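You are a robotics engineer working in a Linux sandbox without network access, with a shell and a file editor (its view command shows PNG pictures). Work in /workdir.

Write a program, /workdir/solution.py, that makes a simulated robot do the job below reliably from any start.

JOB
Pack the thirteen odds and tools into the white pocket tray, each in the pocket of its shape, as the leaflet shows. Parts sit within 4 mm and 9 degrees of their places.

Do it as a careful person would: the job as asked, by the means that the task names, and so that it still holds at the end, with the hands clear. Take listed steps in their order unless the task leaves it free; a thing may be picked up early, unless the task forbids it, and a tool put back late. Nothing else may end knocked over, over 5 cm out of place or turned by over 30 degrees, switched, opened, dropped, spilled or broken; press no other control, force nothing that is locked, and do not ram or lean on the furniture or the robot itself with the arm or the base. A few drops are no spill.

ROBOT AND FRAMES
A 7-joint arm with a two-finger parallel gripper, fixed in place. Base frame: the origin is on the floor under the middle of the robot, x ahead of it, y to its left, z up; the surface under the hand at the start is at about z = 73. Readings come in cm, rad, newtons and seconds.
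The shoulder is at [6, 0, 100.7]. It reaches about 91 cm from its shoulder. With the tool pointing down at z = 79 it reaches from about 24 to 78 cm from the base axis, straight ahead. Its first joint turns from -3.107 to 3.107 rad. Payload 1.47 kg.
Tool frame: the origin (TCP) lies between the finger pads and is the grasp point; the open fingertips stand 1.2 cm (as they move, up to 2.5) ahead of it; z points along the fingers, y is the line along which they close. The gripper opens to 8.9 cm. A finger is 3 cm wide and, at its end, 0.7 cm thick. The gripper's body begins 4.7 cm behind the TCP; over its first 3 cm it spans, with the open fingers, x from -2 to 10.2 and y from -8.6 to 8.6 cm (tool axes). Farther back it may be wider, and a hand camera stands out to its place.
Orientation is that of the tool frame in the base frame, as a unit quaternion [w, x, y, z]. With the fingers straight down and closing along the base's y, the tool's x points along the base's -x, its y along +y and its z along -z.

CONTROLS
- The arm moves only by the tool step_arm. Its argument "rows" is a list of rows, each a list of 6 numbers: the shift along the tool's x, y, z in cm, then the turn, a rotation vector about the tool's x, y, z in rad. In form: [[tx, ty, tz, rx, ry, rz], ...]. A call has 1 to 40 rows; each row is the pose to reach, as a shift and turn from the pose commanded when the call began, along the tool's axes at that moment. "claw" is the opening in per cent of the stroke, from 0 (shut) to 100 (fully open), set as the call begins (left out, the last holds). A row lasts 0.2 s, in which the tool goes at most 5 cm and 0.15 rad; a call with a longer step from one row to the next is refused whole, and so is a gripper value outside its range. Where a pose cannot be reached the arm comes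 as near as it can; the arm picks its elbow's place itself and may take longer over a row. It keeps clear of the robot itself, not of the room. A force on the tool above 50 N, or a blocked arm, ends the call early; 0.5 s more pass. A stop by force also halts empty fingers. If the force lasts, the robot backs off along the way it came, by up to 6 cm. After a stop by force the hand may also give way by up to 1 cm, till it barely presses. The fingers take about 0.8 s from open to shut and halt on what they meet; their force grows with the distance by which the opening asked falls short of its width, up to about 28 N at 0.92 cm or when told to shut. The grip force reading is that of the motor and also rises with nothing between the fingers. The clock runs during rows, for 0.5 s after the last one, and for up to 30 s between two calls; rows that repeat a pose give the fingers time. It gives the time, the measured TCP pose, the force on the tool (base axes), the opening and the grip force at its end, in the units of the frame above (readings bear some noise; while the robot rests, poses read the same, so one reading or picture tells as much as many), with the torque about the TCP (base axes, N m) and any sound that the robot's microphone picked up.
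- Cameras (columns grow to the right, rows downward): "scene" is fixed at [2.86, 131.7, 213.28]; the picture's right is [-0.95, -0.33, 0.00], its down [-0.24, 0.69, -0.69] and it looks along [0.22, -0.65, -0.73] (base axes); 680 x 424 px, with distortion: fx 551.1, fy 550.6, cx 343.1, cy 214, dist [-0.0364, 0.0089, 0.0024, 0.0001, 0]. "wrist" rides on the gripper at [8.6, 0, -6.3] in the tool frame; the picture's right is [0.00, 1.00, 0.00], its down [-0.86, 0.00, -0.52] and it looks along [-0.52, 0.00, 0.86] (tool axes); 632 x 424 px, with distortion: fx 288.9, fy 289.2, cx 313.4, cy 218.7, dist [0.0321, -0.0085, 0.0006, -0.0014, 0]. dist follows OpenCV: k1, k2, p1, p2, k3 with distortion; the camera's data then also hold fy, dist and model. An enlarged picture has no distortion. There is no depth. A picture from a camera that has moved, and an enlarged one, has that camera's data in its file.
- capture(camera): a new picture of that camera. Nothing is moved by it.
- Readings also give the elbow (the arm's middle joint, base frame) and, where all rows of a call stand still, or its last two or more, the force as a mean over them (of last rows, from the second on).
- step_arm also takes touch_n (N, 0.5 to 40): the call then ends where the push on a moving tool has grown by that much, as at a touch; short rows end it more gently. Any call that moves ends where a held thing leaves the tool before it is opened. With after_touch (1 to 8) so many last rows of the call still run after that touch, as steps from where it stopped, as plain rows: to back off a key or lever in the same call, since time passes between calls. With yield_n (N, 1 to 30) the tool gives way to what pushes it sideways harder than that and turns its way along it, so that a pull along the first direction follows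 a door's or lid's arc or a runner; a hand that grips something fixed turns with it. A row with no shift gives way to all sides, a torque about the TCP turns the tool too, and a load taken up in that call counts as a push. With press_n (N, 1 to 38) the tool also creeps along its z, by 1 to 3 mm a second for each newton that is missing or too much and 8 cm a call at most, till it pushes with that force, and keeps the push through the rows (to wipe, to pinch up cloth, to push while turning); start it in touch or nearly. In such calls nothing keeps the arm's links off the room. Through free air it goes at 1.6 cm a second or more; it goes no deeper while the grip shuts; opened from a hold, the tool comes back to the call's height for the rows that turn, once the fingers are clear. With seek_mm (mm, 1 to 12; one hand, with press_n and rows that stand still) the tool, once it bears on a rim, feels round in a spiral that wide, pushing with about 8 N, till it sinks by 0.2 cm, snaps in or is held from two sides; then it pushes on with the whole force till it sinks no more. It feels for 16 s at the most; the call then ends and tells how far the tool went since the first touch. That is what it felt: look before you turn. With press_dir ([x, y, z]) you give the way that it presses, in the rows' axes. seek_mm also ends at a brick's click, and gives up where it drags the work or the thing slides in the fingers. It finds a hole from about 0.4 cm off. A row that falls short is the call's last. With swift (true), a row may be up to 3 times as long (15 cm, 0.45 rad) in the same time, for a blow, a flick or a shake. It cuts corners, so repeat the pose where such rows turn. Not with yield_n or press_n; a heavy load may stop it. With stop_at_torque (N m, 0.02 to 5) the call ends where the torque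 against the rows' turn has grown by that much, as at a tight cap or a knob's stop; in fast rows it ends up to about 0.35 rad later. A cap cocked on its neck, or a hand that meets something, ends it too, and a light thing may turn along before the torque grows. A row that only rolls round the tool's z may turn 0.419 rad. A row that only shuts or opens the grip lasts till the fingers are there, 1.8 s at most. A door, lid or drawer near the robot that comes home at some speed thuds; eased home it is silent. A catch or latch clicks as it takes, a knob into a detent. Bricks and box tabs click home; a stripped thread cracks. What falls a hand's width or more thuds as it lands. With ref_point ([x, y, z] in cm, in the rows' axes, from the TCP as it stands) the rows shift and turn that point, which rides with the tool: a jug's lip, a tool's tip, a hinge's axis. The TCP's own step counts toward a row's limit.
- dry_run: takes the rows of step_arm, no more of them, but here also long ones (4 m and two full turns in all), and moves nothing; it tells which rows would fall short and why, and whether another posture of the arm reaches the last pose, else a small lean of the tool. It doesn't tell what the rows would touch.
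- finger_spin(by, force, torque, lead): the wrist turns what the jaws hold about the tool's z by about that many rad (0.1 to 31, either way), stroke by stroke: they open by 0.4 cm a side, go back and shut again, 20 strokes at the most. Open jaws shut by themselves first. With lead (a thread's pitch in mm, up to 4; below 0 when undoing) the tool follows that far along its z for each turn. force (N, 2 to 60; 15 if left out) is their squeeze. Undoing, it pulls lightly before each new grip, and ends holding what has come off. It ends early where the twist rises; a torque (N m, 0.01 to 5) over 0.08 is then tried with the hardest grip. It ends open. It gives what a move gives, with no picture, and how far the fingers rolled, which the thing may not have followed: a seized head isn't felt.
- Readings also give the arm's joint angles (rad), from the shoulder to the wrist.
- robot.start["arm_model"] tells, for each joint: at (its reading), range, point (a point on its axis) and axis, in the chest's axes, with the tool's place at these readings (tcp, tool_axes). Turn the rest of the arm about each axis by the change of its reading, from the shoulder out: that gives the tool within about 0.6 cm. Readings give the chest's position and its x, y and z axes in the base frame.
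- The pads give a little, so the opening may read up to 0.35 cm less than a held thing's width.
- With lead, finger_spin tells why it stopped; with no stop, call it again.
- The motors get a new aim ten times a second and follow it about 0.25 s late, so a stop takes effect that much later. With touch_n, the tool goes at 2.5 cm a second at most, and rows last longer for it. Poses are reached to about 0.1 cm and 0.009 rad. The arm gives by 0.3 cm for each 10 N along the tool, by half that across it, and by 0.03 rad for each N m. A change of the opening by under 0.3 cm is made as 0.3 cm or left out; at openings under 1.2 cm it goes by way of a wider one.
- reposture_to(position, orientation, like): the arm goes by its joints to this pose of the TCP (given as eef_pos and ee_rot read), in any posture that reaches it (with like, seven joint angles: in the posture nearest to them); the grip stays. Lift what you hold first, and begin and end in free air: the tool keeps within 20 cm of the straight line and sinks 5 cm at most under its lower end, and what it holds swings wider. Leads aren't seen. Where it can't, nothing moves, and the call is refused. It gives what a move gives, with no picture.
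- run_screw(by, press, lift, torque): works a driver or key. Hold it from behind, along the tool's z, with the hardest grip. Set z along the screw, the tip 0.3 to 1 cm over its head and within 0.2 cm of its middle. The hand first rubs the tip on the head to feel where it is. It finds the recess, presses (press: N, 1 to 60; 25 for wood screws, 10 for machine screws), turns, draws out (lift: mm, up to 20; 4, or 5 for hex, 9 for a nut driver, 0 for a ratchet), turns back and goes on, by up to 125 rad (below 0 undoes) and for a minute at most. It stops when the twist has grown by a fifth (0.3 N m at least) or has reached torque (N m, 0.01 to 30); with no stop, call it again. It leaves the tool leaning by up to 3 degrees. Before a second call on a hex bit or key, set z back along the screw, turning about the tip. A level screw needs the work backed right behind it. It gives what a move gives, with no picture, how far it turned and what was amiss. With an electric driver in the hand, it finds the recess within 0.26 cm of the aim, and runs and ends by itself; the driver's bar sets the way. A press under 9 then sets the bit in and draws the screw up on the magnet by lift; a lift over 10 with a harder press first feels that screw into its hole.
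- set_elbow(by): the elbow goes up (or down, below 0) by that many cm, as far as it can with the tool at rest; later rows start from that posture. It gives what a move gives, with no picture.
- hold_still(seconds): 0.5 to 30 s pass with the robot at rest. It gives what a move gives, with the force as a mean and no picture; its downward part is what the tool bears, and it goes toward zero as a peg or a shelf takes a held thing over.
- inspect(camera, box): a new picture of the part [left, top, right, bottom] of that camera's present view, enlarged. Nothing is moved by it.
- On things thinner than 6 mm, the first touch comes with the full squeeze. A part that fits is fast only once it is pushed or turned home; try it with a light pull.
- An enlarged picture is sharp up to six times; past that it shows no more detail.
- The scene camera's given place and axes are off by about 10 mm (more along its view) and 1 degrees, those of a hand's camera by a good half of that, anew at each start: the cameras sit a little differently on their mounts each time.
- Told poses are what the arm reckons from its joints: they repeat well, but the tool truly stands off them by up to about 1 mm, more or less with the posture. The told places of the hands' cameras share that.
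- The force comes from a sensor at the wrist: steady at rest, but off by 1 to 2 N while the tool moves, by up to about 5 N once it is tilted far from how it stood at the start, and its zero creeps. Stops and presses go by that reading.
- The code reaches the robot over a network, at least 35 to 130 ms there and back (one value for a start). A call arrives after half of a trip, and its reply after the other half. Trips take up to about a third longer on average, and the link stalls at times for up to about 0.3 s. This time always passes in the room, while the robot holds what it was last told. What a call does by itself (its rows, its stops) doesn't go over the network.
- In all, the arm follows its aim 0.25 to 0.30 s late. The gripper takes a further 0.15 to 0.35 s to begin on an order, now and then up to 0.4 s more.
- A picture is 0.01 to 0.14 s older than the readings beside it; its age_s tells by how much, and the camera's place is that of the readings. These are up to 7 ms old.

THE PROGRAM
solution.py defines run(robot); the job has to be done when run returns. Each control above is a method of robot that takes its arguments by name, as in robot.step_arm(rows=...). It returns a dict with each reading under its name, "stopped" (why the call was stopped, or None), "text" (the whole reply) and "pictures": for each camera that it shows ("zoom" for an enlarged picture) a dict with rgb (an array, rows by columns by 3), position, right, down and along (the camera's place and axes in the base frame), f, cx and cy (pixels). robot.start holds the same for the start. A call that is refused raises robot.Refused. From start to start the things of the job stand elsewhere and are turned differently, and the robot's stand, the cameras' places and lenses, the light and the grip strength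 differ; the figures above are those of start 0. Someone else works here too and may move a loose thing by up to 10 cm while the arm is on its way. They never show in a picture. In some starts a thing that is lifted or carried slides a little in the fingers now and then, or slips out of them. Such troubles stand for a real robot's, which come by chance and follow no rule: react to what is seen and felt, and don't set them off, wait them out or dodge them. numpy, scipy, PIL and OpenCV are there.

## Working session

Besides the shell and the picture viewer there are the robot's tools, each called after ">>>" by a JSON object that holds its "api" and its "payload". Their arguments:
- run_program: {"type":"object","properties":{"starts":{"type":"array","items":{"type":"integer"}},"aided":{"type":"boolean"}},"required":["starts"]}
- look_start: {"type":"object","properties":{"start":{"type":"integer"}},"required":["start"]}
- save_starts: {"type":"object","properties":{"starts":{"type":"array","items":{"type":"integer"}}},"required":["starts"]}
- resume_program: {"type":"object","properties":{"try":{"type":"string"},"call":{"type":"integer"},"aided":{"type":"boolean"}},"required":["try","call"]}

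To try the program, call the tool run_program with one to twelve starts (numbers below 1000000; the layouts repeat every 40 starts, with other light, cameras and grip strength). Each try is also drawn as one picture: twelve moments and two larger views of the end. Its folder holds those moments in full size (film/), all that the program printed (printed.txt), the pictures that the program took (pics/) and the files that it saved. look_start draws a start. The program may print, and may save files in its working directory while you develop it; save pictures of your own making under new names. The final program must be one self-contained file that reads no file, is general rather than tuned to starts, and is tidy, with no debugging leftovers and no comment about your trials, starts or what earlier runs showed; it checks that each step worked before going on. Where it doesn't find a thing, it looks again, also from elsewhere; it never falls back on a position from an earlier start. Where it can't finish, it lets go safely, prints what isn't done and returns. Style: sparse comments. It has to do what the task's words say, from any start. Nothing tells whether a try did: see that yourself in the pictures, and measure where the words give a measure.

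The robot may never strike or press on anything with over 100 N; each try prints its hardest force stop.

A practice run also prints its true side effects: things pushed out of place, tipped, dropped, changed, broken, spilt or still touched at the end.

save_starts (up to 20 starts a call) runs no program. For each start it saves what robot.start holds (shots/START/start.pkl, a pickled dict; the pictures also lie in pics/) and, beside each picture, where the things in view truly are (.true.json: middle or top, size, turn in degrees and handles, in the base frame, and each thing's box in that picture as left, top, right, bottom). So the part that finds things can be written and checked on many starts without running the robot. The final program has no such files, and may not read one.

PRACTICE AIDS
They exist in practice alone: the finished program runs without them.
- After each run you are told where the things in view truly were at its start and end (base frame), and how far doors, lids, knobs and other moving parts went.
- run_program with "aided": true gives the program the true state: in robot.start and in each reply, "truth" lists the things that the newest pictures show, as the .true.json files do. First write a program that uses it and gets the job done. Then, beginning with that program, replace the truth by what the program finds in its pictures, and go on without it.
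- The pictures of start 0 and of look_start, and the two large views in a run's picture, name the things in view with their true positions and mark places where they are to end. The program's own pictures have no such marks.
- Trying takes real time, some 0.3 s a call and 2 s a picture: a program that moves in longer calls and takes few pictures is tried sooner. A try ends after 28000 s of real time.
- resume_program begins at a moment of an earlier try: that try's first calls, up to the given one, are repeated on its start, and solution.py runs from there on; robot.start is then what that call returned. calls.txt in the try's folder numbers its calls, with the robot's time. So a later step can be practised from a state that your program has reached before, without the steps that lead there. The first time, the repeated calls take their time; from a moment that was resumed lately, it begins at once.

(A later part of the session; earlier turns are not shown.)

```bash
cd /workdir && cat src/e_plan.py
```

```text
# ---------------------------------------------------------------- where things are, and how to take them

TILTS = (0, 0.25, 0.5, 0.78, 1.03, -0.25, -0.54, -0.79)
SKEWS = ((0, 0), (0, 0.22), (0, -0.22), (0.35, 0), (-0.35, 0), (0.7, 0), (-0.7, 0))
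PAD_GAP = 0.2


@functools.lru_cache(None)
def hand_points(opening):
    """Points on the outside of the fingers, and with a margin those of the gripper, its camera and the wrist."""
    tip = tip_depth(opening)
    profile = ((0, 0), (0, 0.7), (1.3, 0), (1.3, 1.05), (2.5, 1.05), (3.6, 1.1),
               (4.4, 1.9), (5.3, 3.9), (6, 4.9), (7.5, 4.9))
    points = [(x, side * (opening / 2 + out), tip - back)
              for back, out in profile for x in (-1.5, -0.5, 0.5, 1.5) for side in (1, -1)]
    points += itertools.product((-2.7, 2.7), (-4.5, -2.2, 0, 2.2, 4.5), (-4.5, -6.5))
    points += itertools.product((4.5, 6.2, 8, 9.5, 11), (-1.8, 0, 1.8), (-5.2, -9))
    return np.vstack([points] + [ring(5.2, z, 14) for z in (-9, -11.5, -14, -17, -20, -23)])


def strain(tool):
    """The reach that is left at this pose, how far the last joint is turned, and where the joint before it can be."""
    flange = tool[:3, 3] - 24.7 * tool[:3, 2]
    back = SHOULDER - flange
    local = back @ tool[:3, :3]
    span = np.hypot(np.hypot(*local[:2]) - 7.6, local[2])
    elbow = (0.55 * back + UP * np.sqrt(max(0, 32.4 ** 2 - span ** 2 / 4))) @ tool[:3, :3]
    return 64.9 - span, abs(heading(-elbow)), flange + np.outer((7.6, -7.6), tool[:3, :2] @ unit(elbow[:2]))


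def posture_cost(tool):
    spare, twist, _ = strain(tool)
    spare = min(spare, strain(shifted(tool, 8 * UP))[0])
    camera = np.hypot(*(apply(tool, (10, 0, -7)) - SHOULDER)[:2])
    if spare < 0.6 or twist > 2.9:
        return np.inf
    return 0.5 * max(0, 4 - spare) + 3 * max(0, twist - 2.4) + 0.4 * max(0, 18 - camera)


def closing_axes(part, up, tight):
    """Nearly level directions in the part's frame across which it can be gripped, each with its width."""
    size = np.r_[(part.body[:, 1] - part.body[:, 0])[:2], part.high[2] - part.low[2]]
    if part.kind == "block":
        axes = [(np.eye(3)[k], size[k]) for k in range(part.turns == 1, 3) if abs(up[k]) < 0.45]
    elif part.kind == "drum" and abs(up[2]) > 0.9:
        axes = [(axis, size[1]) for axis in ring(1, 0, 24)[:12:1 + tight]]
    else:
        side = unit(np.cross(part.axis, up))
        axes = [(apply(pose(turn=lean * part.axis), side), size[1]) for lean in (0, 0.22, -0.22)[:1 + 2 * part.turns]]
        axes += [(UP, size[2])] * bool(tight and abs(up[2]) < 0.45)
    return [(sign * axis, width) for axis, width in axes for sign in (1, -1)]


def seat_fingers(part, axes, width, floors, aside):
    """Where the fingers cover most of the part while their tips stay above both floors.

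    axes: the tool's, in the part's frame. floors: up direction, least height, and the cost of going lower.
    aside: how far off the middle they have to be. Returns the tool's pose in the part's frame and what the hold costs.
    """
    middle, size = part.body.mean(1), part.body[:, 1] - part.body[:, 0]
    by_ends = abs(axes[2, 1]) > 0.7
    middle[2] = part.middle[2] if by_ends else middle[2]
    size = size * (np.abs(axes[:, 1]) < 0.5 if part.kind == "block" or by_ends else part.axis)
    face = ((np.arange(60)[:, None] + 0.5) * (0.819173, 0.671044, 0.549700) % 1 - 0.5) * size @ axes[:, ::2]
    tips = np.dstack(np.meshgrid(aside or np.arange(-2, 2.1, 0.25), np.arange(-2.5, 2.5, 0.08))).reshape(-1, 2)
    cover = (np.clip((1.5 - np.abs(face[:, 0] - tips[:, :1])) / 0.3, 0, 1)
             * np.clip((tips[:, 1:] - face[:, 1]) / 0.4, 0, 1) * (tips[:, 1:] - face[:, 1] < 3.3))
    share = cover.mean(1)
    off_centre = np.linalg.norm(cover @ face, axis=1) / (cover.sum(1) + 1e-9)
    cost = np.where(share > 0.13, 1 - np.sqrt(share), np.inf) + 0.1 * off_centre + 0.03 * np.abs(tips[:, 0])
    places = middle + tips @ axes[:, ::2].T
    for up, least, price in floors:
        lowest = places @ up - 1.5 * abs(axes[:, 0] @ up) - (width / 2 + 0.7) * abs(axes[:, 1] @ up)
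        cost += price * np.maximum(0, least - lowest)
    best = cost.argmin()
    return frame(*axes.T, places[best] - axes[:, 2] * tip_depth(width)), 4 * cost[best]


class Item:
    """One part of the job. T is its pose, None while it is lost; once it is known for sure, its outline will do.

    last: where it first stood, or where the hand last had it.
    """

    def __init__(self, name, part, x, y, turn):
        self.name, self.part = name, part
        self.seat = pose((x, y, TRAY_TOP - part.depth), (0, 0, turn))
        self.T = self.last = None
        self.packed = self.marks_read = self.sure = False
        self.ends_read = True
        self.roll = self.times_rolled = 0
        self.false_leads, self.failed_picks, self.blank_faces = [], [], []

    def put(self, T, sure):
        if self.T is None:
            self.blank_faces = []
        if self.T is None or np.linalg.norm((T - self.T)[:3, 3]) > 1 or angle_between(T, self.T) > 0.3:
            self.marks_read = False
        self.T, self.sure = settle(self.part, T), sure
        if sure and self.last is None:
            self.last = self.T

    def update(self, T, sure):
        """Takes up a new sighting. While the part hasn't moved, it keeps its own among the poses that look alike."""
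        if angle_between(T, self.T) > 0.2:
            twins, count = self.part.twins(T) if self.part.inlay else [T], self.part.turns or 72
            same = min((P @ pose(turn=(0, 0, 2 * PI * k / count)) for P in twins for k in range(count)),
                       key=lambda P: angle_between(P, self.T))
            if np.linalg.norm((same - self.T)[:3, 3]) < 0.5 and angle_between(same, self.T) < 0.2:
                T = same
        tumbled = min(T[2, :3] @ self.T[2, :3], T[:3, 2] @ self.T[:3, 2]) < 0.7
        self.put(T, sure)
        if tumbled:
            self.doubt()

    def doubt(self):
        """Forgets what only a close look can tell, as after a fall."""
        self.packed = self.marks_read = self.sure = False
        self.ends_read = self.part.inlay is None

    def lose(self):
        self.false_leads.append(apply(self.T, self.part.middle))
        self.T = None

    def times_misled(self, T):
        return sum(np.linalg.norm(apply(T, self.part.middle) - lead) < 2 for lead in self.false_leads)

    def remoteness(self, T):
        """How much less a lead is worth for being far from where the part last was."""
        return 0 if self.last is None else np.clip(0.008 * (np.linalg.norm((T - self.last)[:2, 3]) - 12), 0, 0.25)

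    def seats(self):
        count = self.part.repeats if self.marks_read else self.part.turns or 24
        return [self.seat @ pose(turn=(0, 0, 2 * PI * k / count)) for k in range(count)]


class Move:
    """A way to take a part and set it down. hand: the tool in the part's frame; target: in the tray's if home.

    skew: how far the hand comes in turned and leaning against the part's sides, where it can't come in square.
    """

    def __init__(self, hand, width, skew, target=None, home=False):
        self.hand, self.width, self.skew, self.target, self.home = hand, width, skew, target, home
        self.span = width / np.cos(skew[0]) + 3 * abs(np.tan(skew[0])) + 1.5 * abs(skew[1])
        self.opening = self.span + 1.0

    def swung(self, T, share=1.0):
        """The part's pose once the closing fingers have turned it into line with them."""
        tool = T @ self.hand
        pivot = apply(tool, (0, 0, tip_depth(self.width)))
        turn = self.skew[0] * UP + self.skew[1] * np.cross(tool[:3, 1], UP)
        return pose(pivot + 0.6 * abs(self.skew[1]) * UP, turn * share) @ shifted(T, -pivot)

    def pick(self, T):
        return self.swung(T) @ self.hand


class Scene:
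    def __init__(self):
        self.items = [Item(*step) for step in STEPS]
        self.tray = self.leaflet = self.aerial = None
        self.clutter = self.room = np.zeros(PLAN.shape[:2], np.uint8)

    @property
    def table(self):
        return self.tray[2, 3]

    def move_tray(self, T):
        for item in self.items:
            if item.packed:
                item.T = T @ inv(self.tray) @ item.T
        self.tray = T

    def load(self):
        return [(item.part, inv(self.tray) @ item.T) for item in self.items if item.packed]

    def target(self, move):
        return self.tray @ move.target if move.home else move.target

    def seat(self, item):
        return min((self.tray @ seat for seat in item.seats()), key=lambda T: angle_between(T, item.T))

    def is_home(self, item):
        part, T, seat = item.part, item.T, self.seat(item)
        off = apply(T, part.middle) - apply(seat, part.middle)
        lift = off[2] + np.abs(T[2, :2]) @ part.high[:2]
        return np.hypot(*off[:2]) < 0.35 and lift < 0.65 * part.depth and angle_between(T, seat) < 0.15

    def map_table(self, views):
        """Notes the room among the parts, and what else lies about on the table."""
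        self.clutter, self.room = find_clutter(views, self.tray), np.zeros(PLAN.shape[:2], np.uint8)
        outlines = [footprint(shape, T) for shape, T in self.things() if isinstance(shape, Part)]
        outlines.append(footprint(TRAY_BULK, self.tray))
        cv2.fillConvexPoly(self.room, cv2.convexHull(np.vstack(outlines)), 1)
        for outline in outlines:
            cv2.fillConvexPoly(self.clutter, outline, 0)
            cv2.polylines(self.clutter, [outline], True, 0, 11)
        self.clutter = cv2.dilate(self.clutter, np.ones((5, 5), np.uint8))

    def things(self, but=None):
        things = [(item.part, item.T) for item in self.items if item is not but]
        things += [(LEAFLET, self.leaflet), (AERIAL_BULK, self.aerial)]
        return [(shape, T) for shape, T in things if T is not None]

    def over_tray(self, point, margin=0.0):
        return (np.abs(apply(inv(self.tray), point)[:2]) < np.array([15, 10.5]) + margin).all()

    def near_tray(self, item):
        """Whether the part may be resting on the tray."""
        return TRAY_BULK.distance(apply(inv(self.tray) @ item.T, item.part.points) * (1, 1, 0)).min() < 0.1

    def propped(self, item):
        return self.near_tray(item) or touches(item.part, item.T, self.things(item), 0.4)

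    def clearance(self, points, but=None, table=True):
        """The least distance, up to 3, from these points to anything; they may come near the table and the tray's top."""
        local = apply(inv(self.tray), points)
        over, beside = local[:, 2] - TRAY_TOP, (np.abs(local[:, :2]) - TRAY_BULK.high[:2]).max(1)
        least = min(3.0, local[:, 2].min() + 0.8 if table else 3.0, np.maximum(beside, over + 0.8 * (over > 0.03)).min())
        for shape, T in self.things(but):
            local = apply(inv(T), points)
            local = local[((local > shape.low - 3) & (local < shape.high + 3)).all(1)]
            if len(local):
                least = min(least, shape.distance(local).min() - 0.5 * (not isinstance(shape, Part)))
        return least

    def headroom(self, tool, width, home):
        """How far above this pose the tool must stay for the fingertips to keep off the tray or the table."""
        tips = apply(tool, hand_points(round(width, 1)))[:, 2].min()
        return max(-0.1, self.table + TRAY_TOP * home + 0.1 - tips)

    def room_cost(self, tool, opening, but=None):
        wrist = np.vstack([ring(5, -3, 8), -6 * UP])
        points = np.vstack([apply(tool, hand_points(round(opening, 1))), *(wrist + joint for joint in strain(tool)[2])])
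        gap = self.clearance(points, but)
        return np.inf if gap < 0.2 else 3 * max(0, 0.9 - gap) + 1.5 * self.cluttered(points)

    def cluttered(self, points):
        column, row = plan_cell(points[points[:, 2] < self.table + 7.7]).T
        return self.clutter[row, column].any()

    def way_inward(self, item, tool, points):
        """The free level shift that takes the held part farthest from the table's edge; None if none is worth it."""
        def margin(way):
            return min(11, distances[tuple(plan_cell(body + way).T[::-1])].min())

        distances = cv2.distanceTransform(1 - self.clutter, cv2.DIST_L2, 5) / 2
        body, load = apply(item.T, item.part.surface[0]), apply(tool, points)
        best = margin(0) + 2, None
        for direction in ring(1, 0, 16):
            for length in range(1, 10):
                way = length * direction
                if (margin(way) < margin(way - direction) or self.cluttered(load + way) > self.cluttered(load)
                        or self.clearance(load + way, item, False) < 1.2 or posture_cost(shifted(tool, way)) == np.inf
                        or not self.room[tuple(plan_cell(body.mean(0) + way)[::-1])]):
                    break
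                best = max(best, (margin(way) - 0.2 * length, way), key=lambda option: option[0])
        return best[1] if 0 < margin(0) < 7 else None

    def free_spots(self, item):
        """Places near the arm where the part can be set down on the bare table."""
        radius = np.linalg.norm(PLAN - SHOULDER[:2], axis=2)
        taken = np.uint8((self.clutter > 0) | (self.room == 0))
        for shape, T in self.things(item) + [(TRAY_BULK, self.tray)]:
            cv2.fillConvexPoly(taken, footprint(shape, T), 1)
        free = cv2.distanceTransform(1 - taken, cv2.DIST_L2, 5) / 2
        worth = (np.minimum(free, item.part.radius + 6) - 0.03 * np.linalg.norm(PLAN - item.T[:2, 3], axis=2)
                 - 0.4 * np.maximum(0, np.abs(radius - 47) - 12) - 99 * (free < 3.5))
        spots = []
        for _ in range(5):
            spots.append(PLAN[np.unravel_index(worth.argmax(), worth.shape)])
            worth[np.linalg.norm(PLAN - spots[-1], axis=2) < 7] = -999
        return [np.r_[spot, self.table] for spot in spots]

    def moves_home(self, item, present):
        seats = [(0.0, self.tray @ seat) for seat in item.seats() if item.T[2, 2] > 0.7 and not item.roll]
        return self.moves(item, item.T, seats, True, present)

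    def moves_aside(self, item, present):
        """Moves to the table that leave the part better placed: upright, or else a step nearer to that."""
        part, up = item.part, item.T[2, :3]
        spots = list(enumerate(self.free_spots(item)))
        ahead = heading((self.tray @ item.seat)[:3, 0])
        standing, headlong = ([(0.4 * k + 0.6 * abs(yaw), part.resting(turn_of(pose(turn=(0, 0, ahead + yaw)) @ T), spot))
                               for k, spot in spots for yaw in np.arange(-5, 7) * PI / 6]
                              for T in (np.eye(4), pose(turn=(PI, 0, 0))))
        sides = [unit(up * (1, 1, 0))] if part.kind == "drum" and abs(up[2]) < 0.9 else ring(1, 0, 4)
        lying = [(0.4 * k, part.resting(turn_of(pose(turn=UP * (heading(spot - SHOULDER) + yaw))
                                                @ inv(frame(-UP, np.cross(UP, side), side, 0))), spot))
                 for k, spot in spots for yaw in (-1.57, -1.05, 1.05, 1.57) for side in sides
                 if up[2] < 0.7 and part.turns != 1]
        useful = {}
        for tight in (False, True):
            yield from self.moves(item, item.T, standing[::1 + 2 * tight], False, present, tight)
            for move in self.moves(item, item.T, lying, False, present, tight):
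                if id(move.target) not in useful:
                    useful[id(move.target)] = any(self.moves(item, move.target, standing, False, present))
                if useful[id(move.target)]:
                    yield move
        if up[2] < -0.7:
            yield from self.moves(item, item.T, headlong[::3], False, present, True)

    def moves(self, item, T, targets, home, present, tight=False):
        """Ways to bring the part from the pose T to one of the targets, given as (cost, pose); cheapest first.

        tight: also by poorer holds, which keep the fingers off what is near the part.
        """
        part, up, middle = item.part, T[2, :3], apply(T, item.part.middle)
        floors = [self.table] * (not self.over_tray(middle)) + [self.table + TRAY_TOP] * int(self.over_tray(middle, 4))
        floors += [floors[-1] + 0.8, floors[-1] + 1.6] * tight
        skews = [(turn, lean) for turn, lean in SKEWS
                 if (not turn or part.turns == 1) and (not lean or part.kind == "block" and not home)]
        drop_price = 50 if not home else 1.5 if part is MARKER else 0.8  # the marker rolls if it falls far
        options, holds = [], {}
        for (axis, width), tilt, floor, aside in itertools.product(closing_axes(part, up, tight), TILTS, floors,
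                                                                   (0, 0.9, -0.9, 1.8, -1.8)[:1 + 4 * tight]):
            down = unit(axis * (axis @ up) - up)
            z = down * np.cos(tilt) + np.cross(axis, down) * np.sin(tilt)
            axes = np.column_stack([np.cross(axis, z), axis, z])
            for extra, target in targets:
                end_up = target[2, :3]
                end_tilt, end_lean = np.arctan2(axes[:, 0] @ end_up, -z @ end_up), abs(axis @ end_up)
                if end_lean > (0.3 if part.kind == "rod" and not home else 0.05) or not -0.85 < end_tilt < 1.1:
                    continue
                key = (floor, aside, *axes.round(3).ravel(), *end_up.round(3))
                if key not in holds:
                    end_floor = self.table + TRAY_TOP * home + PAD_GAP - target[2, 3]
                    hand, cost = seat_fingers(part, axes, width, [(up, floor + 0.3 - T[2, 3], 50),
                                                                  (end_up, end_floor, drop_price)], aside)
                    holds[key] = hand, [(cost + np.abs(skew) @ (6, 24) + posture_cost(pick)
                                         + 0.2 * angle_between(present, pick)
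                                         + 3 * sum(alike(pick, failed) for failed in item.failed_picks) ** 2, skew)
                                        for skew in skews for pick in [Move(hand, width, skew).pick(T)]]
                hand, picks = holds[key]
                if min(picks)[0] < 30:
                    place = target @ hand
                    cost = (extra + posture_cost(place) + 0.1 * width + 0.1 * angle_between(T @ hand, place)
                            + 16 * end_lean + sum(abs(t) * (2.5 if t < 0 else 1.5) for t in (tilt, end_tilt)))
                    options += [(cost + more, Move(hand, width, skew, target, home)) for more, skew in picks
                                if cost + more < 30]
        options.sort(key=lambda option: option[0])
        ready, picks = [], {}
        for cost, move in options + [(np.inf, None)]:
            while ready and ready[0][0] <= cost:
                yield ready.pop(0)[1]
            if move is None:
                return
            key = id(move.hand), move.skew
            if key not in picks:
                picks[key] = self.pick_cost(item, T, move)
            more, move.opening = picks[key]
            if more < np.inf:
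                more += self.place_cost(item, move.target @ move.hand, move, 0.35)
            if more < np.inf and home:
                more += self.sight_cost(item, move)
            if more < np.inf and (home or self.clearance(apply(move.target, part.surface[0]), item) > 0.7):
                move.cost = cost + more
                move.target = inv(self.tray) @ move.target if home else move.target
                ready = sorted(ready + [(cost + more, move)], key=lambda option: option[0])

    def place_cost(self, item, tool, move, least):
        """What letting go at this pose costs; by then the part has to be at least so deep in its pocket."""
        raised = self.headroom(tool, move.width, move.home)
        if move.home and item.part.depth - raised < least:
            return np.inf
        return self.room_cost(shifted(tool, raised * UP), move.width + 1.0, item)

    def sight_cost(self, item, move):
        """What it costs if little of the tray shows to the hand's camera while the part hangs over its pocket."""
        T = shifted(move.target, (item.part.depth + 0.5) * UP)
        camera, points = T @ move.hand @ CAMERA, apply(self.tray, TRAY.points)
        local = apply(inv(camera), points)
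        points = points[(np.abs(local[:, :2]) < local[:, 2:] * (1.05, 0.7)).all(1)]
        shown = (~hidden(camera[:3, 3], points, self.things(item) + [(item.part, T)])).sum()
        return np.inf if shown < 75 else 0.05 * max(0, 110 - shown)

    def pick_cost(self, item, T, move):
        """What closing in on the part costs, and how wide to open for it."""
        if any(move.skew) and min(self.clearance(apply(move.swung(T, share), item.part.surface[0]), item)
                                  for share in (0.5, 1)) < 0.4:
            return np.inf, STROKE
        plays = np.array([0.7] if move.skew[1] else [2.4, 1.6, 1.0])
        return min((self.room_cost(move.pick(T), opening, None if T is item.T else item) + 0.4 * k, opening)
                   for k, opening in enumerate(np.minimum(move.span + plays, STROKE)))

    def drags(self, item, present, tipping):
        """Ways to draw the part into the open by its top, or to tip it by its edge: the tool's pose and the stroke."""
        points = apply(item.T, item.part.surface[0])
        height = points[:, 2].max()
        top, sides = points[points[:, 2] > height - 0.3], points[points[:, 2] > points[:, 2].min() + 0.6]
        top = np.r_[top[np.linalg.norm(top - top.mean(0), axis=1).argmin(), :2], height + tip_depth(0)]
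        ways, leads, turns = ring(3.5, 0, 16), (0, 0.5), np.arange(4) * PI / 2
        if tipping:
            across = unit(np.cross(UP, item.T[:3, 0]))
            top += across * ((apply(item.T, item.part.middle) - top) @ across)
            ways = [2.1 * side * across for side in (1, -1) if side * item.roll >= 0 or item.roll > 1]
            ways = [way for way in ways if self.clearance(sides + way, item, False) > 0.3]
            leads, turns = [0.9 if not item.roll else 0.65 if item.roll > 1 else 0.4], turns[1::2]
        options = []
        for way in ways:
            gain = sum(self.clearance(sides + share * way, item, False) for share in (0.3, 0.6, 1))
            gain += 2 * self.room[tuple(plan_cell(top + 2 * way)[::-1])]
            for turn, lead, tilt in itertools.product(turns, leads, (0, 0.4)):
                outward = np.cross(unit((top - SHOULDER) * (1, 1, 0)), UP)
                tool = (pose(top + lead * unit(way), tilt * outward) @ pose(turn=(0, 0, heading(way) + turn))
                        @ pose(turn=(PI, 0, 0)))
                cost = sum(posture_cost(T) + self.room_cost(T, 0, item) for T in (tool, shifted(tool, way)))
                if cost < np.inf:
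                    cost += abs(np.sin(turn)) + 8 * tilt + 0.2 * angle_between(present, tool)
                    options.append((cost - gain, tool, way))
        return [option[1:] for option in sorted(options, key=lambda option: option[0])]
```

```bash
cd /workdir && cat src/d_arm.py src/b_parts.py
```

```text
# ---------------------------------------------------------------- the arm

STROKE = 8.9
CAMERA_PITCH = 0.544
CAMERA = pose((8.6, 0, -6.3), (0, -CAMERA_PITCH, 0)) @ pose(turn=(0, 0, PI / 2))


def tip_depth(opening):
    """How far the fingertips stand ahead of the TCP."""
    return np.sqrt(5.5 ** 2 - ((opening - 1.8) / 2) ** 2) - 2.97


def finger_hulls(opening):
    """Convex pieces of both fingers in the tool frame, a little oversize."""
    tip, gap = tip_depth(opening), opening / 2
    plate = box(-1.65, 1.65, gap - 0.12, gap + 0.85, tip - 1.6, tip + 0.12)
    shank = box(-1.7, 1.7, gap - 0.12, gap + 1.25, tip - 5.0, tip - 1.0)
    knuckle = np.vstack([box(-1.9, 1.9, gap + 0.3, gap + 2.0, tip - 5.5, tip - 3.5),
                         box(-1.9, 1.9, gap + 0.3, gap + 4.6, tip - 7.0, tip - 5.2)])
    return [piece * (1, side, 1) for piece in (plate, shank, knuckle) for side in (1, -1)]


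def pad_frame(tool, opening):
    """The frame in the middle of the pads: y the way they close, z upward."""
    level = unit(np.cross(tool[:3, 1], UP))
    return frame(level, tool[:3, 1], np.cross(level, tool[:3, 1]), apply(tool, (0, 0, tip_depth(opening) - 0.8)))


def to_polar(T):
    """A tool pose as bearing, radius and height about the first joint, its lean, and its twist (0: camera outward)."""
    offset = T[:3, 3] - SHOULDER
    bearing = heading(offset)
    local = pose(turn=(0, 0, -bearing)) @ T
    axis = np.cross(-UP, local[:3, 2])
    lean = unit(axis) * np.arctan2(np.linalg.norm(axis), -local[2, 2])
    twist = heading((pose(turn=-lean) @ local)[:3, 0])
    return np.array([bearing, np.hypot(*offset[:2]), T[2, 3], lean[0], lean[1], twist])


def from_polar(polar):
    bearing, radius, z, lean_x, lean_y, twist = polar
    return (pose((*SHOULDER[:2], z), (0, 0, bearing)) @ pose((radius, 0, 0), (lean_x, lean_y, 0))
            @ pose(turn=(0, 0, twist)) @ pose(turn=(PI, 0, 0)))


def between(a, b, step, turn):
    """Poses after a up to b, both polar, so that the wrist never passes its stop."""
    length = np.linalg.norm([(b[0] - a[0]) * max(a[1], b[1]), b[1] - a[1], b[2] - a[2]])
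    angle = np.hypot(abs(b[0] - a[0] + b[5] - a[5]) + 0.3 * abs(b[0] - a[0]), np.linalg.norm(b[3:5] - a[3:5]))
    count = int(max(1, np.ceil(length / step), np.ceil(angle / turn)))
    return [from_polar(a + (b - a) * (i + 1) / count) for i in range(count)]


def straight(A, B, step, turn=0.1):
    change = turn_of(inv(A) @ B)
    shift = B[:3, 3] - A[:3, 3]
    count = int(max(1, np.ceil(np.linalg.norm(shift) / step), np.ceil(np.linalg.norm(change) / turn)))
    return [shifted(A @ pose(turn=change * t), shift * t) for t in (np.arange(count) + 1) / count]


class Arm:
    """The robot's calls in terms of poses. aim is the commanded pose of the tool, tool the measured one."""

    def __init__(self, robot):
        self.robot = robot
        self.offset, self.fix, self.gain = np.zeros(3), np.eye(4), np.ones(3)
        self.slipped_at = None
        self.note(robot.start)
        self.aim = self.tool
        self.mount = inv(self.tool) @ View(robot.start["pictures"]["wrist"]).told

    def note(self, reply):
        w, x, y, z = reply["ee_rot"]
        self.reading = pose(reply["eef_pos"], Rotation.from_quat([x, y, z, w]).as_rotvec())
        self.tool = shifted(self.reading, self.offset)
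        self.opening = float(np.clip(reply["opening"], 0, STROKE))
        self.joints, self.clock, self.stopped = reply["joint angles"], reply["clock"], reply.get("stopped") or ""
        if "left the tool" in self.stopped:
            self.slipped_at = self.tool

    def polar(self):
        polar = to_polar(self.aim)
        if abs(polar[5]) > 2.4 and abs(self.joints[6]) > 2:
            polar[5] = wrap(polar[5] + self.joints[6]) - self.joints[6]
        return polar

    def path(self, corners, step=3.5):
        """The poses from here through these polar corners."""
        corners = [self.polar()] + list(corners)
        return [T for a, b in zip(corners, corners[1:]) for T in between(a, b, step, 0.13)]

    def rows(self, poses):
        steps = [inv(self.aim) @ T for T in poses]
        return [[float(v) for v in (*step[:3, 3], *turn_of(step))] for step in steps]

    def follow(self, poses, opening=None, settle=2, **options):
        """Runs through these poses; False if the arm stopped or fell short."""
        poses = list(poses) + [poses[-1]] * settle
        if opening is not None:
            options["claw"] = float(np.clip(100 * opening / STROKE, 0, 100))
        for i in range(0, len(poses), 40):
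            batch = poses[i:i + 40]
            try:
                self.note(self.robot.step_arm(rows=self.rows(batch), **options))
            except self.robot.Refused:
                trace('REFUSED')
                return False
            options.pop("claw", None)
            miss = inv(batch[-1]) @ self.tool
            if self.stopped or np.linalg.norm(miss[:3, 3]) > 0.4 or np.linalg.norm(turn_of(miss)) > 0.04:
                trace('short', self.stopped[:60], miss[:3, 3].round(2), turn_of(miss).round(2)) if 'touch_n' not in options else 0
                self.aim = self.tool
                return False
            self.aim = batch[-1]
        return True

    def line(self, T, step=2.0, **options):
        return self.follow(straight(self.aim, T, step), **options)

    def rise(self, by):
        return self.line(shifted(self.aim, by * UP), step=1.2)

    def grip(self):
        self.follow([self.aim], 0)

    def release(self, opening):
        """Opens the fingers. A stop by force halts them, so the order is given again after one."""
        for _ in range(3):
            self.follow([self.aim], opening)
            if not self.stopped:
                return

    def can_follow(self, poses):
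        rows = np.array(self.rows(poses[i] for i in np.unique(np.linspace(0, len(poses) - 1, 40).round().astype(int))))
        for before, turn in zip(rows[:, 3:], rows[1:, 3:]):
            turn += 2 * PI * unit(turn) * np.round((before - turn) @ unit(turn) / (2 * PI))
        try:
            reply = self.robot.dry_run(rows=rows.tolist())
        except self.robot.Refused:
            return False
        trace('dry', reply["would fall short"][-150:]) if "would fall short" in reply else 0
        return "would fall short" not in reply

    def reposture(self, polar):
        """Goes by the joints to this pose, with the elbow up and the wrist unflipped."""
        T = from_polar(polar)
        x, y, z, w = Rotation.from_matrix(T[:3, :3]).as_quat().tolist()
        try:
            self.note(self.robot.reposture_to(position=(T[:3, 3] - self.offset).tolist(), orientation=[w, x, y, z],
                                              like=[float(polar[0]), -0.2, 0, 1.9, 0, 1.45, -float(polar[5])]))
        except self.robot.Refused:
            trace('reposture refused')
            return False
        self.aim = self.tool
        trace('repostured', np.round(self.joints, 2), self.stopped)
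        return not self.stopped

    def raise_elbow(self):
        try:
            self.note(self.robot.set_elbow(by=20))
        except self.robot.Refused:
            pass

    def view(self, picture):
        view = View(picture, self.fix, self.gain)
        view.tool, view.reading = view.told @ inv(self.mount), self.reading
        for piece in finger_hulls(self.opening):
            view.cover(view.blind, apply(view.tool, piece))
        return view

    def look(self, box=None):
        """Takes a picture; its camera data also give the tool's pose more truly than the readings do."""
        if box is None:
            view = self.view(self.robot.capture(camera="wrist")["pictures"]["wrist"])
            self.offset = (view.tool - self.reading)[:3, 3]
            self.aim = self.tool = view.tool
            return view
        return self.view(self.robot.inspect(camera="wrist", box=[int(v) for v in box])["pictures"]["zoom"])


# ---------------------------------------------------------------- the parts

def block(length, width, z0, z1, bevel=0.0):
    return box(-length / 2, length / 2, -width / 2, width / 2, z0, z1, bevel)


def cut(points, z0, z1):
    return np.column_stack([points[:, :2], np.clip(points[:, 2], z0, z1)])


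def drum(radius, z0, z1, chamfer=0.0, at=(0, 0), sides=32):
    top = [(z1 - chamfer, radius), (z1, radius - chamfer)] if chamfer else [(z1, radius)]
    return lathe([(z0, radius)] + top, at, sides)


def ring(radius, z, count, at=(0, 0), turn=0.0):
    a = np.arange(count) * 2 * PI / count + turn
    return np.column_stack([at[0] + radius * np.cos(a), at[1] + radius * np.sin(a), np.full(count, z)])


class Part(Shape):
    """Its frame lies in the middle of its underside, x along its length.

    kind: "rod" lies along x, "drum" stands along z, "block" has flat sides. body: the box that the fingers may take.
    marks: pairs of points that differ in colour, which tell how it is turned; they repeat so many times a turn.
    inlay: where both ends have the same shape, points on the top's inlay and points beside it.
    """

    def __init__(self, kind, solids, body, depth, marks=None, repeats=0, inlay=None):
        super().__init__(solids)
        self.kind, self.depth, self.marks, self.repeats, self.inlay = kind, depth, marks, repeats, inlay
        self.body = np.array(body, float).reshape(3, 2)
        self.turns = {"drum": 0, "block": 2}[kind] if self.radius < 5 else 1
        self.axis = np.array({"rod": (1, 0, 0), "drum": UP, "block": (0, 0, 0)}[kind], float)
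        points, normals, solid = self.skin(900)
        colour = self.colours[solid]
        share = np.sqrt(np.bincount(colour).astype(float) + 1e-9)
        keep = np.arange(len(points)) * 0.618034 % 1 < 260 / (share.sum() * share[colour])
        self.surface = points[keep], normals[keep], colour[keep]

    def resting(self, turn, place):
        """Its pose when turned so and set down on this place."""
        T = pose(turn=turn)
        return shifted(T, place - np.r_[apply(T, self.middle)[:2], apply(T, self.points)[:, 2].min()])

    def tumbles(self):
        """The ways that it can lie after a fall, as turns."""
        sides = ((PI / 2, 0, 0), (-PI / 2, 0, 0), (0, PI / 2, 0), (0, -PI / 2, 0), (PI, 0, 0))
        return {0: sides[::4], 1: sides[:2] * (self.kind == "block"), 2: sides}[self.turns]

    def leanings(self):
        """The ways that it can lean on something."""
        return tuple(tuple(np.divide(turn, 2)) for turn in self.tumbles() if turn[0] != PI)

    def twins(self, T):
        """The poses that differ only by the inlay: turned over, and rolled if its section is square."""
        count = 4 if self.kind == "block" and np.ptp((self.high - self.low)[1:]) < 0.1 else 2
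        return [T @ pose(self.middle, (2 * PI * k / count, 0, 0)) @ pose(-self.middle) for k in range(count)]


SCREWDRIVER = Part("rod", [("green", rod([(-7.52, 0.9), (-7.25, 1.2), (-0.3, 1.2), (0.5, 0.7)], 1.2)),
                           ("steel", rod([(0.5, 0.22), (6.5, 0.22), (7.45, 0.08)], 1.2, 12))],
                   (-6.0, -0.4, -1.2, 1.2, 0, 2.4), 1.3)
BRUSH = Part("block", [("red", box(-6.38, 0.2, -0.8, 0.8, 0.3, 1.44, 0.3)),
                       ("red", box(-0.25, 1.1, -1.24, 1.24, 0.18, 1.58, 0.25)),
                       ("steel", box(0.8, 3.44, -1.3, 1.3, 0.14, 1.66, 0.05)),
                       ("black", box(3.44, 6.44, -1.2, 1.2, 0.17, 1.63))],
             (-0.2, 3.0, -1.3, 1.3, 0.1, 1.7), 0.8)
MARKER = Part("rod", [("white", rod([(-5.98, 0.76), (-5.8, 0.95), (2.23, 0.95)], 0.95)),
                      ("blue", rod([(-5.57, 0.965), (-4.58, 0.965)], 0.95)),
                      ("blue", rod([(2.23, 1.0), (5.9, 1.0), (6.03, 0.88)], 0.95))],
              (-2.5, 2.5, -0.95, 0.95, 0, 1.9), 0.9)
FUSE_HOLDER = Part("block", [("white", block(5.6, 2.4, 0, 2.38, 0.12)), ("brick", block(3.2, 1.2, 2.38, 2.4))],
                   (-2.8, 2.8, -1.2, 1.2, 0, 2.4), 1.2, inlay=(block(2, 0.4, 2.4, 2.4), block(3, 1.8, 2.4, 2.4)))
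TIMER = Part("drum", [("orange", lathe([(0, 2.37), (0.22, 2.59), (2.21, 2.59), (2.42, 2.38)])),
                      ("white", drum(2.24, 2.42, 2.44)), ("black", drum(0.78, 2.44, 3.1, 0.08, sides=24))],
             (-2.6, 2.6, -2.6, 2.6, 0, 2.3), 1.1,
             marks=(ring(1.8, 2.44, 12), ring(1.8, 2.44, 60)), repeats=12)
BUZZER = Part("drum", [("black", drum(2.0, 0, 1.92)), ("steel", drum(1.65, 1.92, 2.15))],
              (-2, 2, -2, 2, 0, 1.9), 1.0, inlay=(ring(1.0, 2.15, 12), ring(1.85, 1.92, 12)))
CHARGER = Part("block", [("white", block(4.8, 3.6, 0, 2.8, 0.3)), ("black", block(1.3, 0.6, 2.8, 2.81))],
               (-2.4, 2.4, -1.8, 1.8, 0.2, 2.6), 1.2,
               marks=(box(-0.3, 0.3, 0.1, 0.15, 2.81, 2.81), box(-1.3, 1.3, -0.5, 0.5, 2.8, 2.8)), repeats=1,
               inlay=(block(0.6, 0.2, 2.8, 2.8), block(2.6, 1.6, 2.8, 2.8)))
TRANSFORMER = Part("block", [("iron", block(3.96, 2.96, 0, 3.14)),
                             ("yellow", cut(block(2.56, 2.97, 2, 3.6, 0.38), 3.14, 4))],
                   (-2, 2, -1.5, 1.5, 0, 3.0), 1.3)
BOTTLE = Part("block", [("wine", block(4.17, 2.17, 0, 5.02, 0.25)), ("gold", drum(0.8, 5.02, 6.8, 0.08, sides=24))],
              (-2.1, 2.1, -1.1, 1.1, 0.2, 4.8), 1.6)
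BATTERY = Part("block", [("teal", cut(block(2.58, 1.68, 0, 4.54, 0.16), 0, 3.35)),
                         ("copper", cut(block(2.58, 1.68, 0, 4.54, 0.16), 3.35, 5)),
                         ("steel", drum(0.34, 4.54, 4.8, 0.05, (0.63, 0), 12)),
                         ("steel", drum(0.27, 4.54, 4.8, 0.05, (-0.63, 0), 12))],
               (-1.3, 1.3, -0.85, 0.85, 0.1, 4.4), 1.6,
               marks=(ring(0.3, 4.8, 12, (0.64, 0)), ring(0.55, 4.55, 12, (0.64, 0))), repeats=1)
CAPACITOR = Part("drum", [("navy", drum(1.24, 0, 4.18, 0.11)), ("steel", drum(0.93, 4.18, 4.2))],
                 (-1.25, 1.25, -1.25, 1.25, 0, 4.0), 1.6,
                 marks=(np.vstack([ring(0.06, z, 8, (x, 0)) for x in (-0.5, 0.5) for z in (4.22, 4.3, 4.38)]),
                        np.vstack([ring(r, 4.2, 16) for r in (0.2, 0.5, 0.75)])),
                 repeats=2, inlay=(ring(0.6, 4.2, 12), ring(1.08, 4.18, 12)))
MOTOR = Part("drum", [("black", drum(1.6, 0, 0.7)), ("can", drum(1.6, 0.7, 3.77, 0.14)),
                      ("can", drum(0.15, 3.77, 4.69, sides=8)), ("gold", drum(0.44, 4.69, 5.25, 0.05, sides=12))],
             (-1.6, 1.6, -1.6, 1.6, 0, 3.6), 1.6)

# The stub aerial is no part of the job, but stands high and is easily knocked over.
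AERIAL = Part("drum", [("steel", lathe([(0, 1.15), (1.0, 1.15), (1.6, 0.7)])),
                       ("black", drum(0.6, 1.6, 7, 0.1, sides=20))], (0,) * 6, 0)
AERIAL_BULK = Shape([("black", drum(1.3, 0, 7, sides=12))])

# The leaflet's steps: name, part, and its pocket's x, y and turn on the tray.
STEPS = [("screwdriver", SCREWDRIVER, -5.96, -8.2, 0), ("brush", BRUSH, 7, -4, 0), ("marker", MARKER, -7.5, -4, 0),
         ("fuse holder", FUSE_HOLDER, 9.5, -8.2, 0), ("timer", TIMER, -10.8, 1.2, 0), ("buzzer", BUZZER, -3.5, 1.2, 0),
         ("charger", CHARGER, 4, 1.2, 0), ("transformer", TRANSFORMER, 11.2, 1.2, 0), ("bottle", BOTTLE, -11, 7.4, 0),
         ("battery", BATTERY, -5.2, 7.4, PI / 2), ("first capacitor", CAPACITOR, 0, 7.4, 0),
         ("second capacitor", CAPACITOR, 5.2, 7.4, 0), ("motor", MOTOR, 11.2, 7.4, 0)]
```

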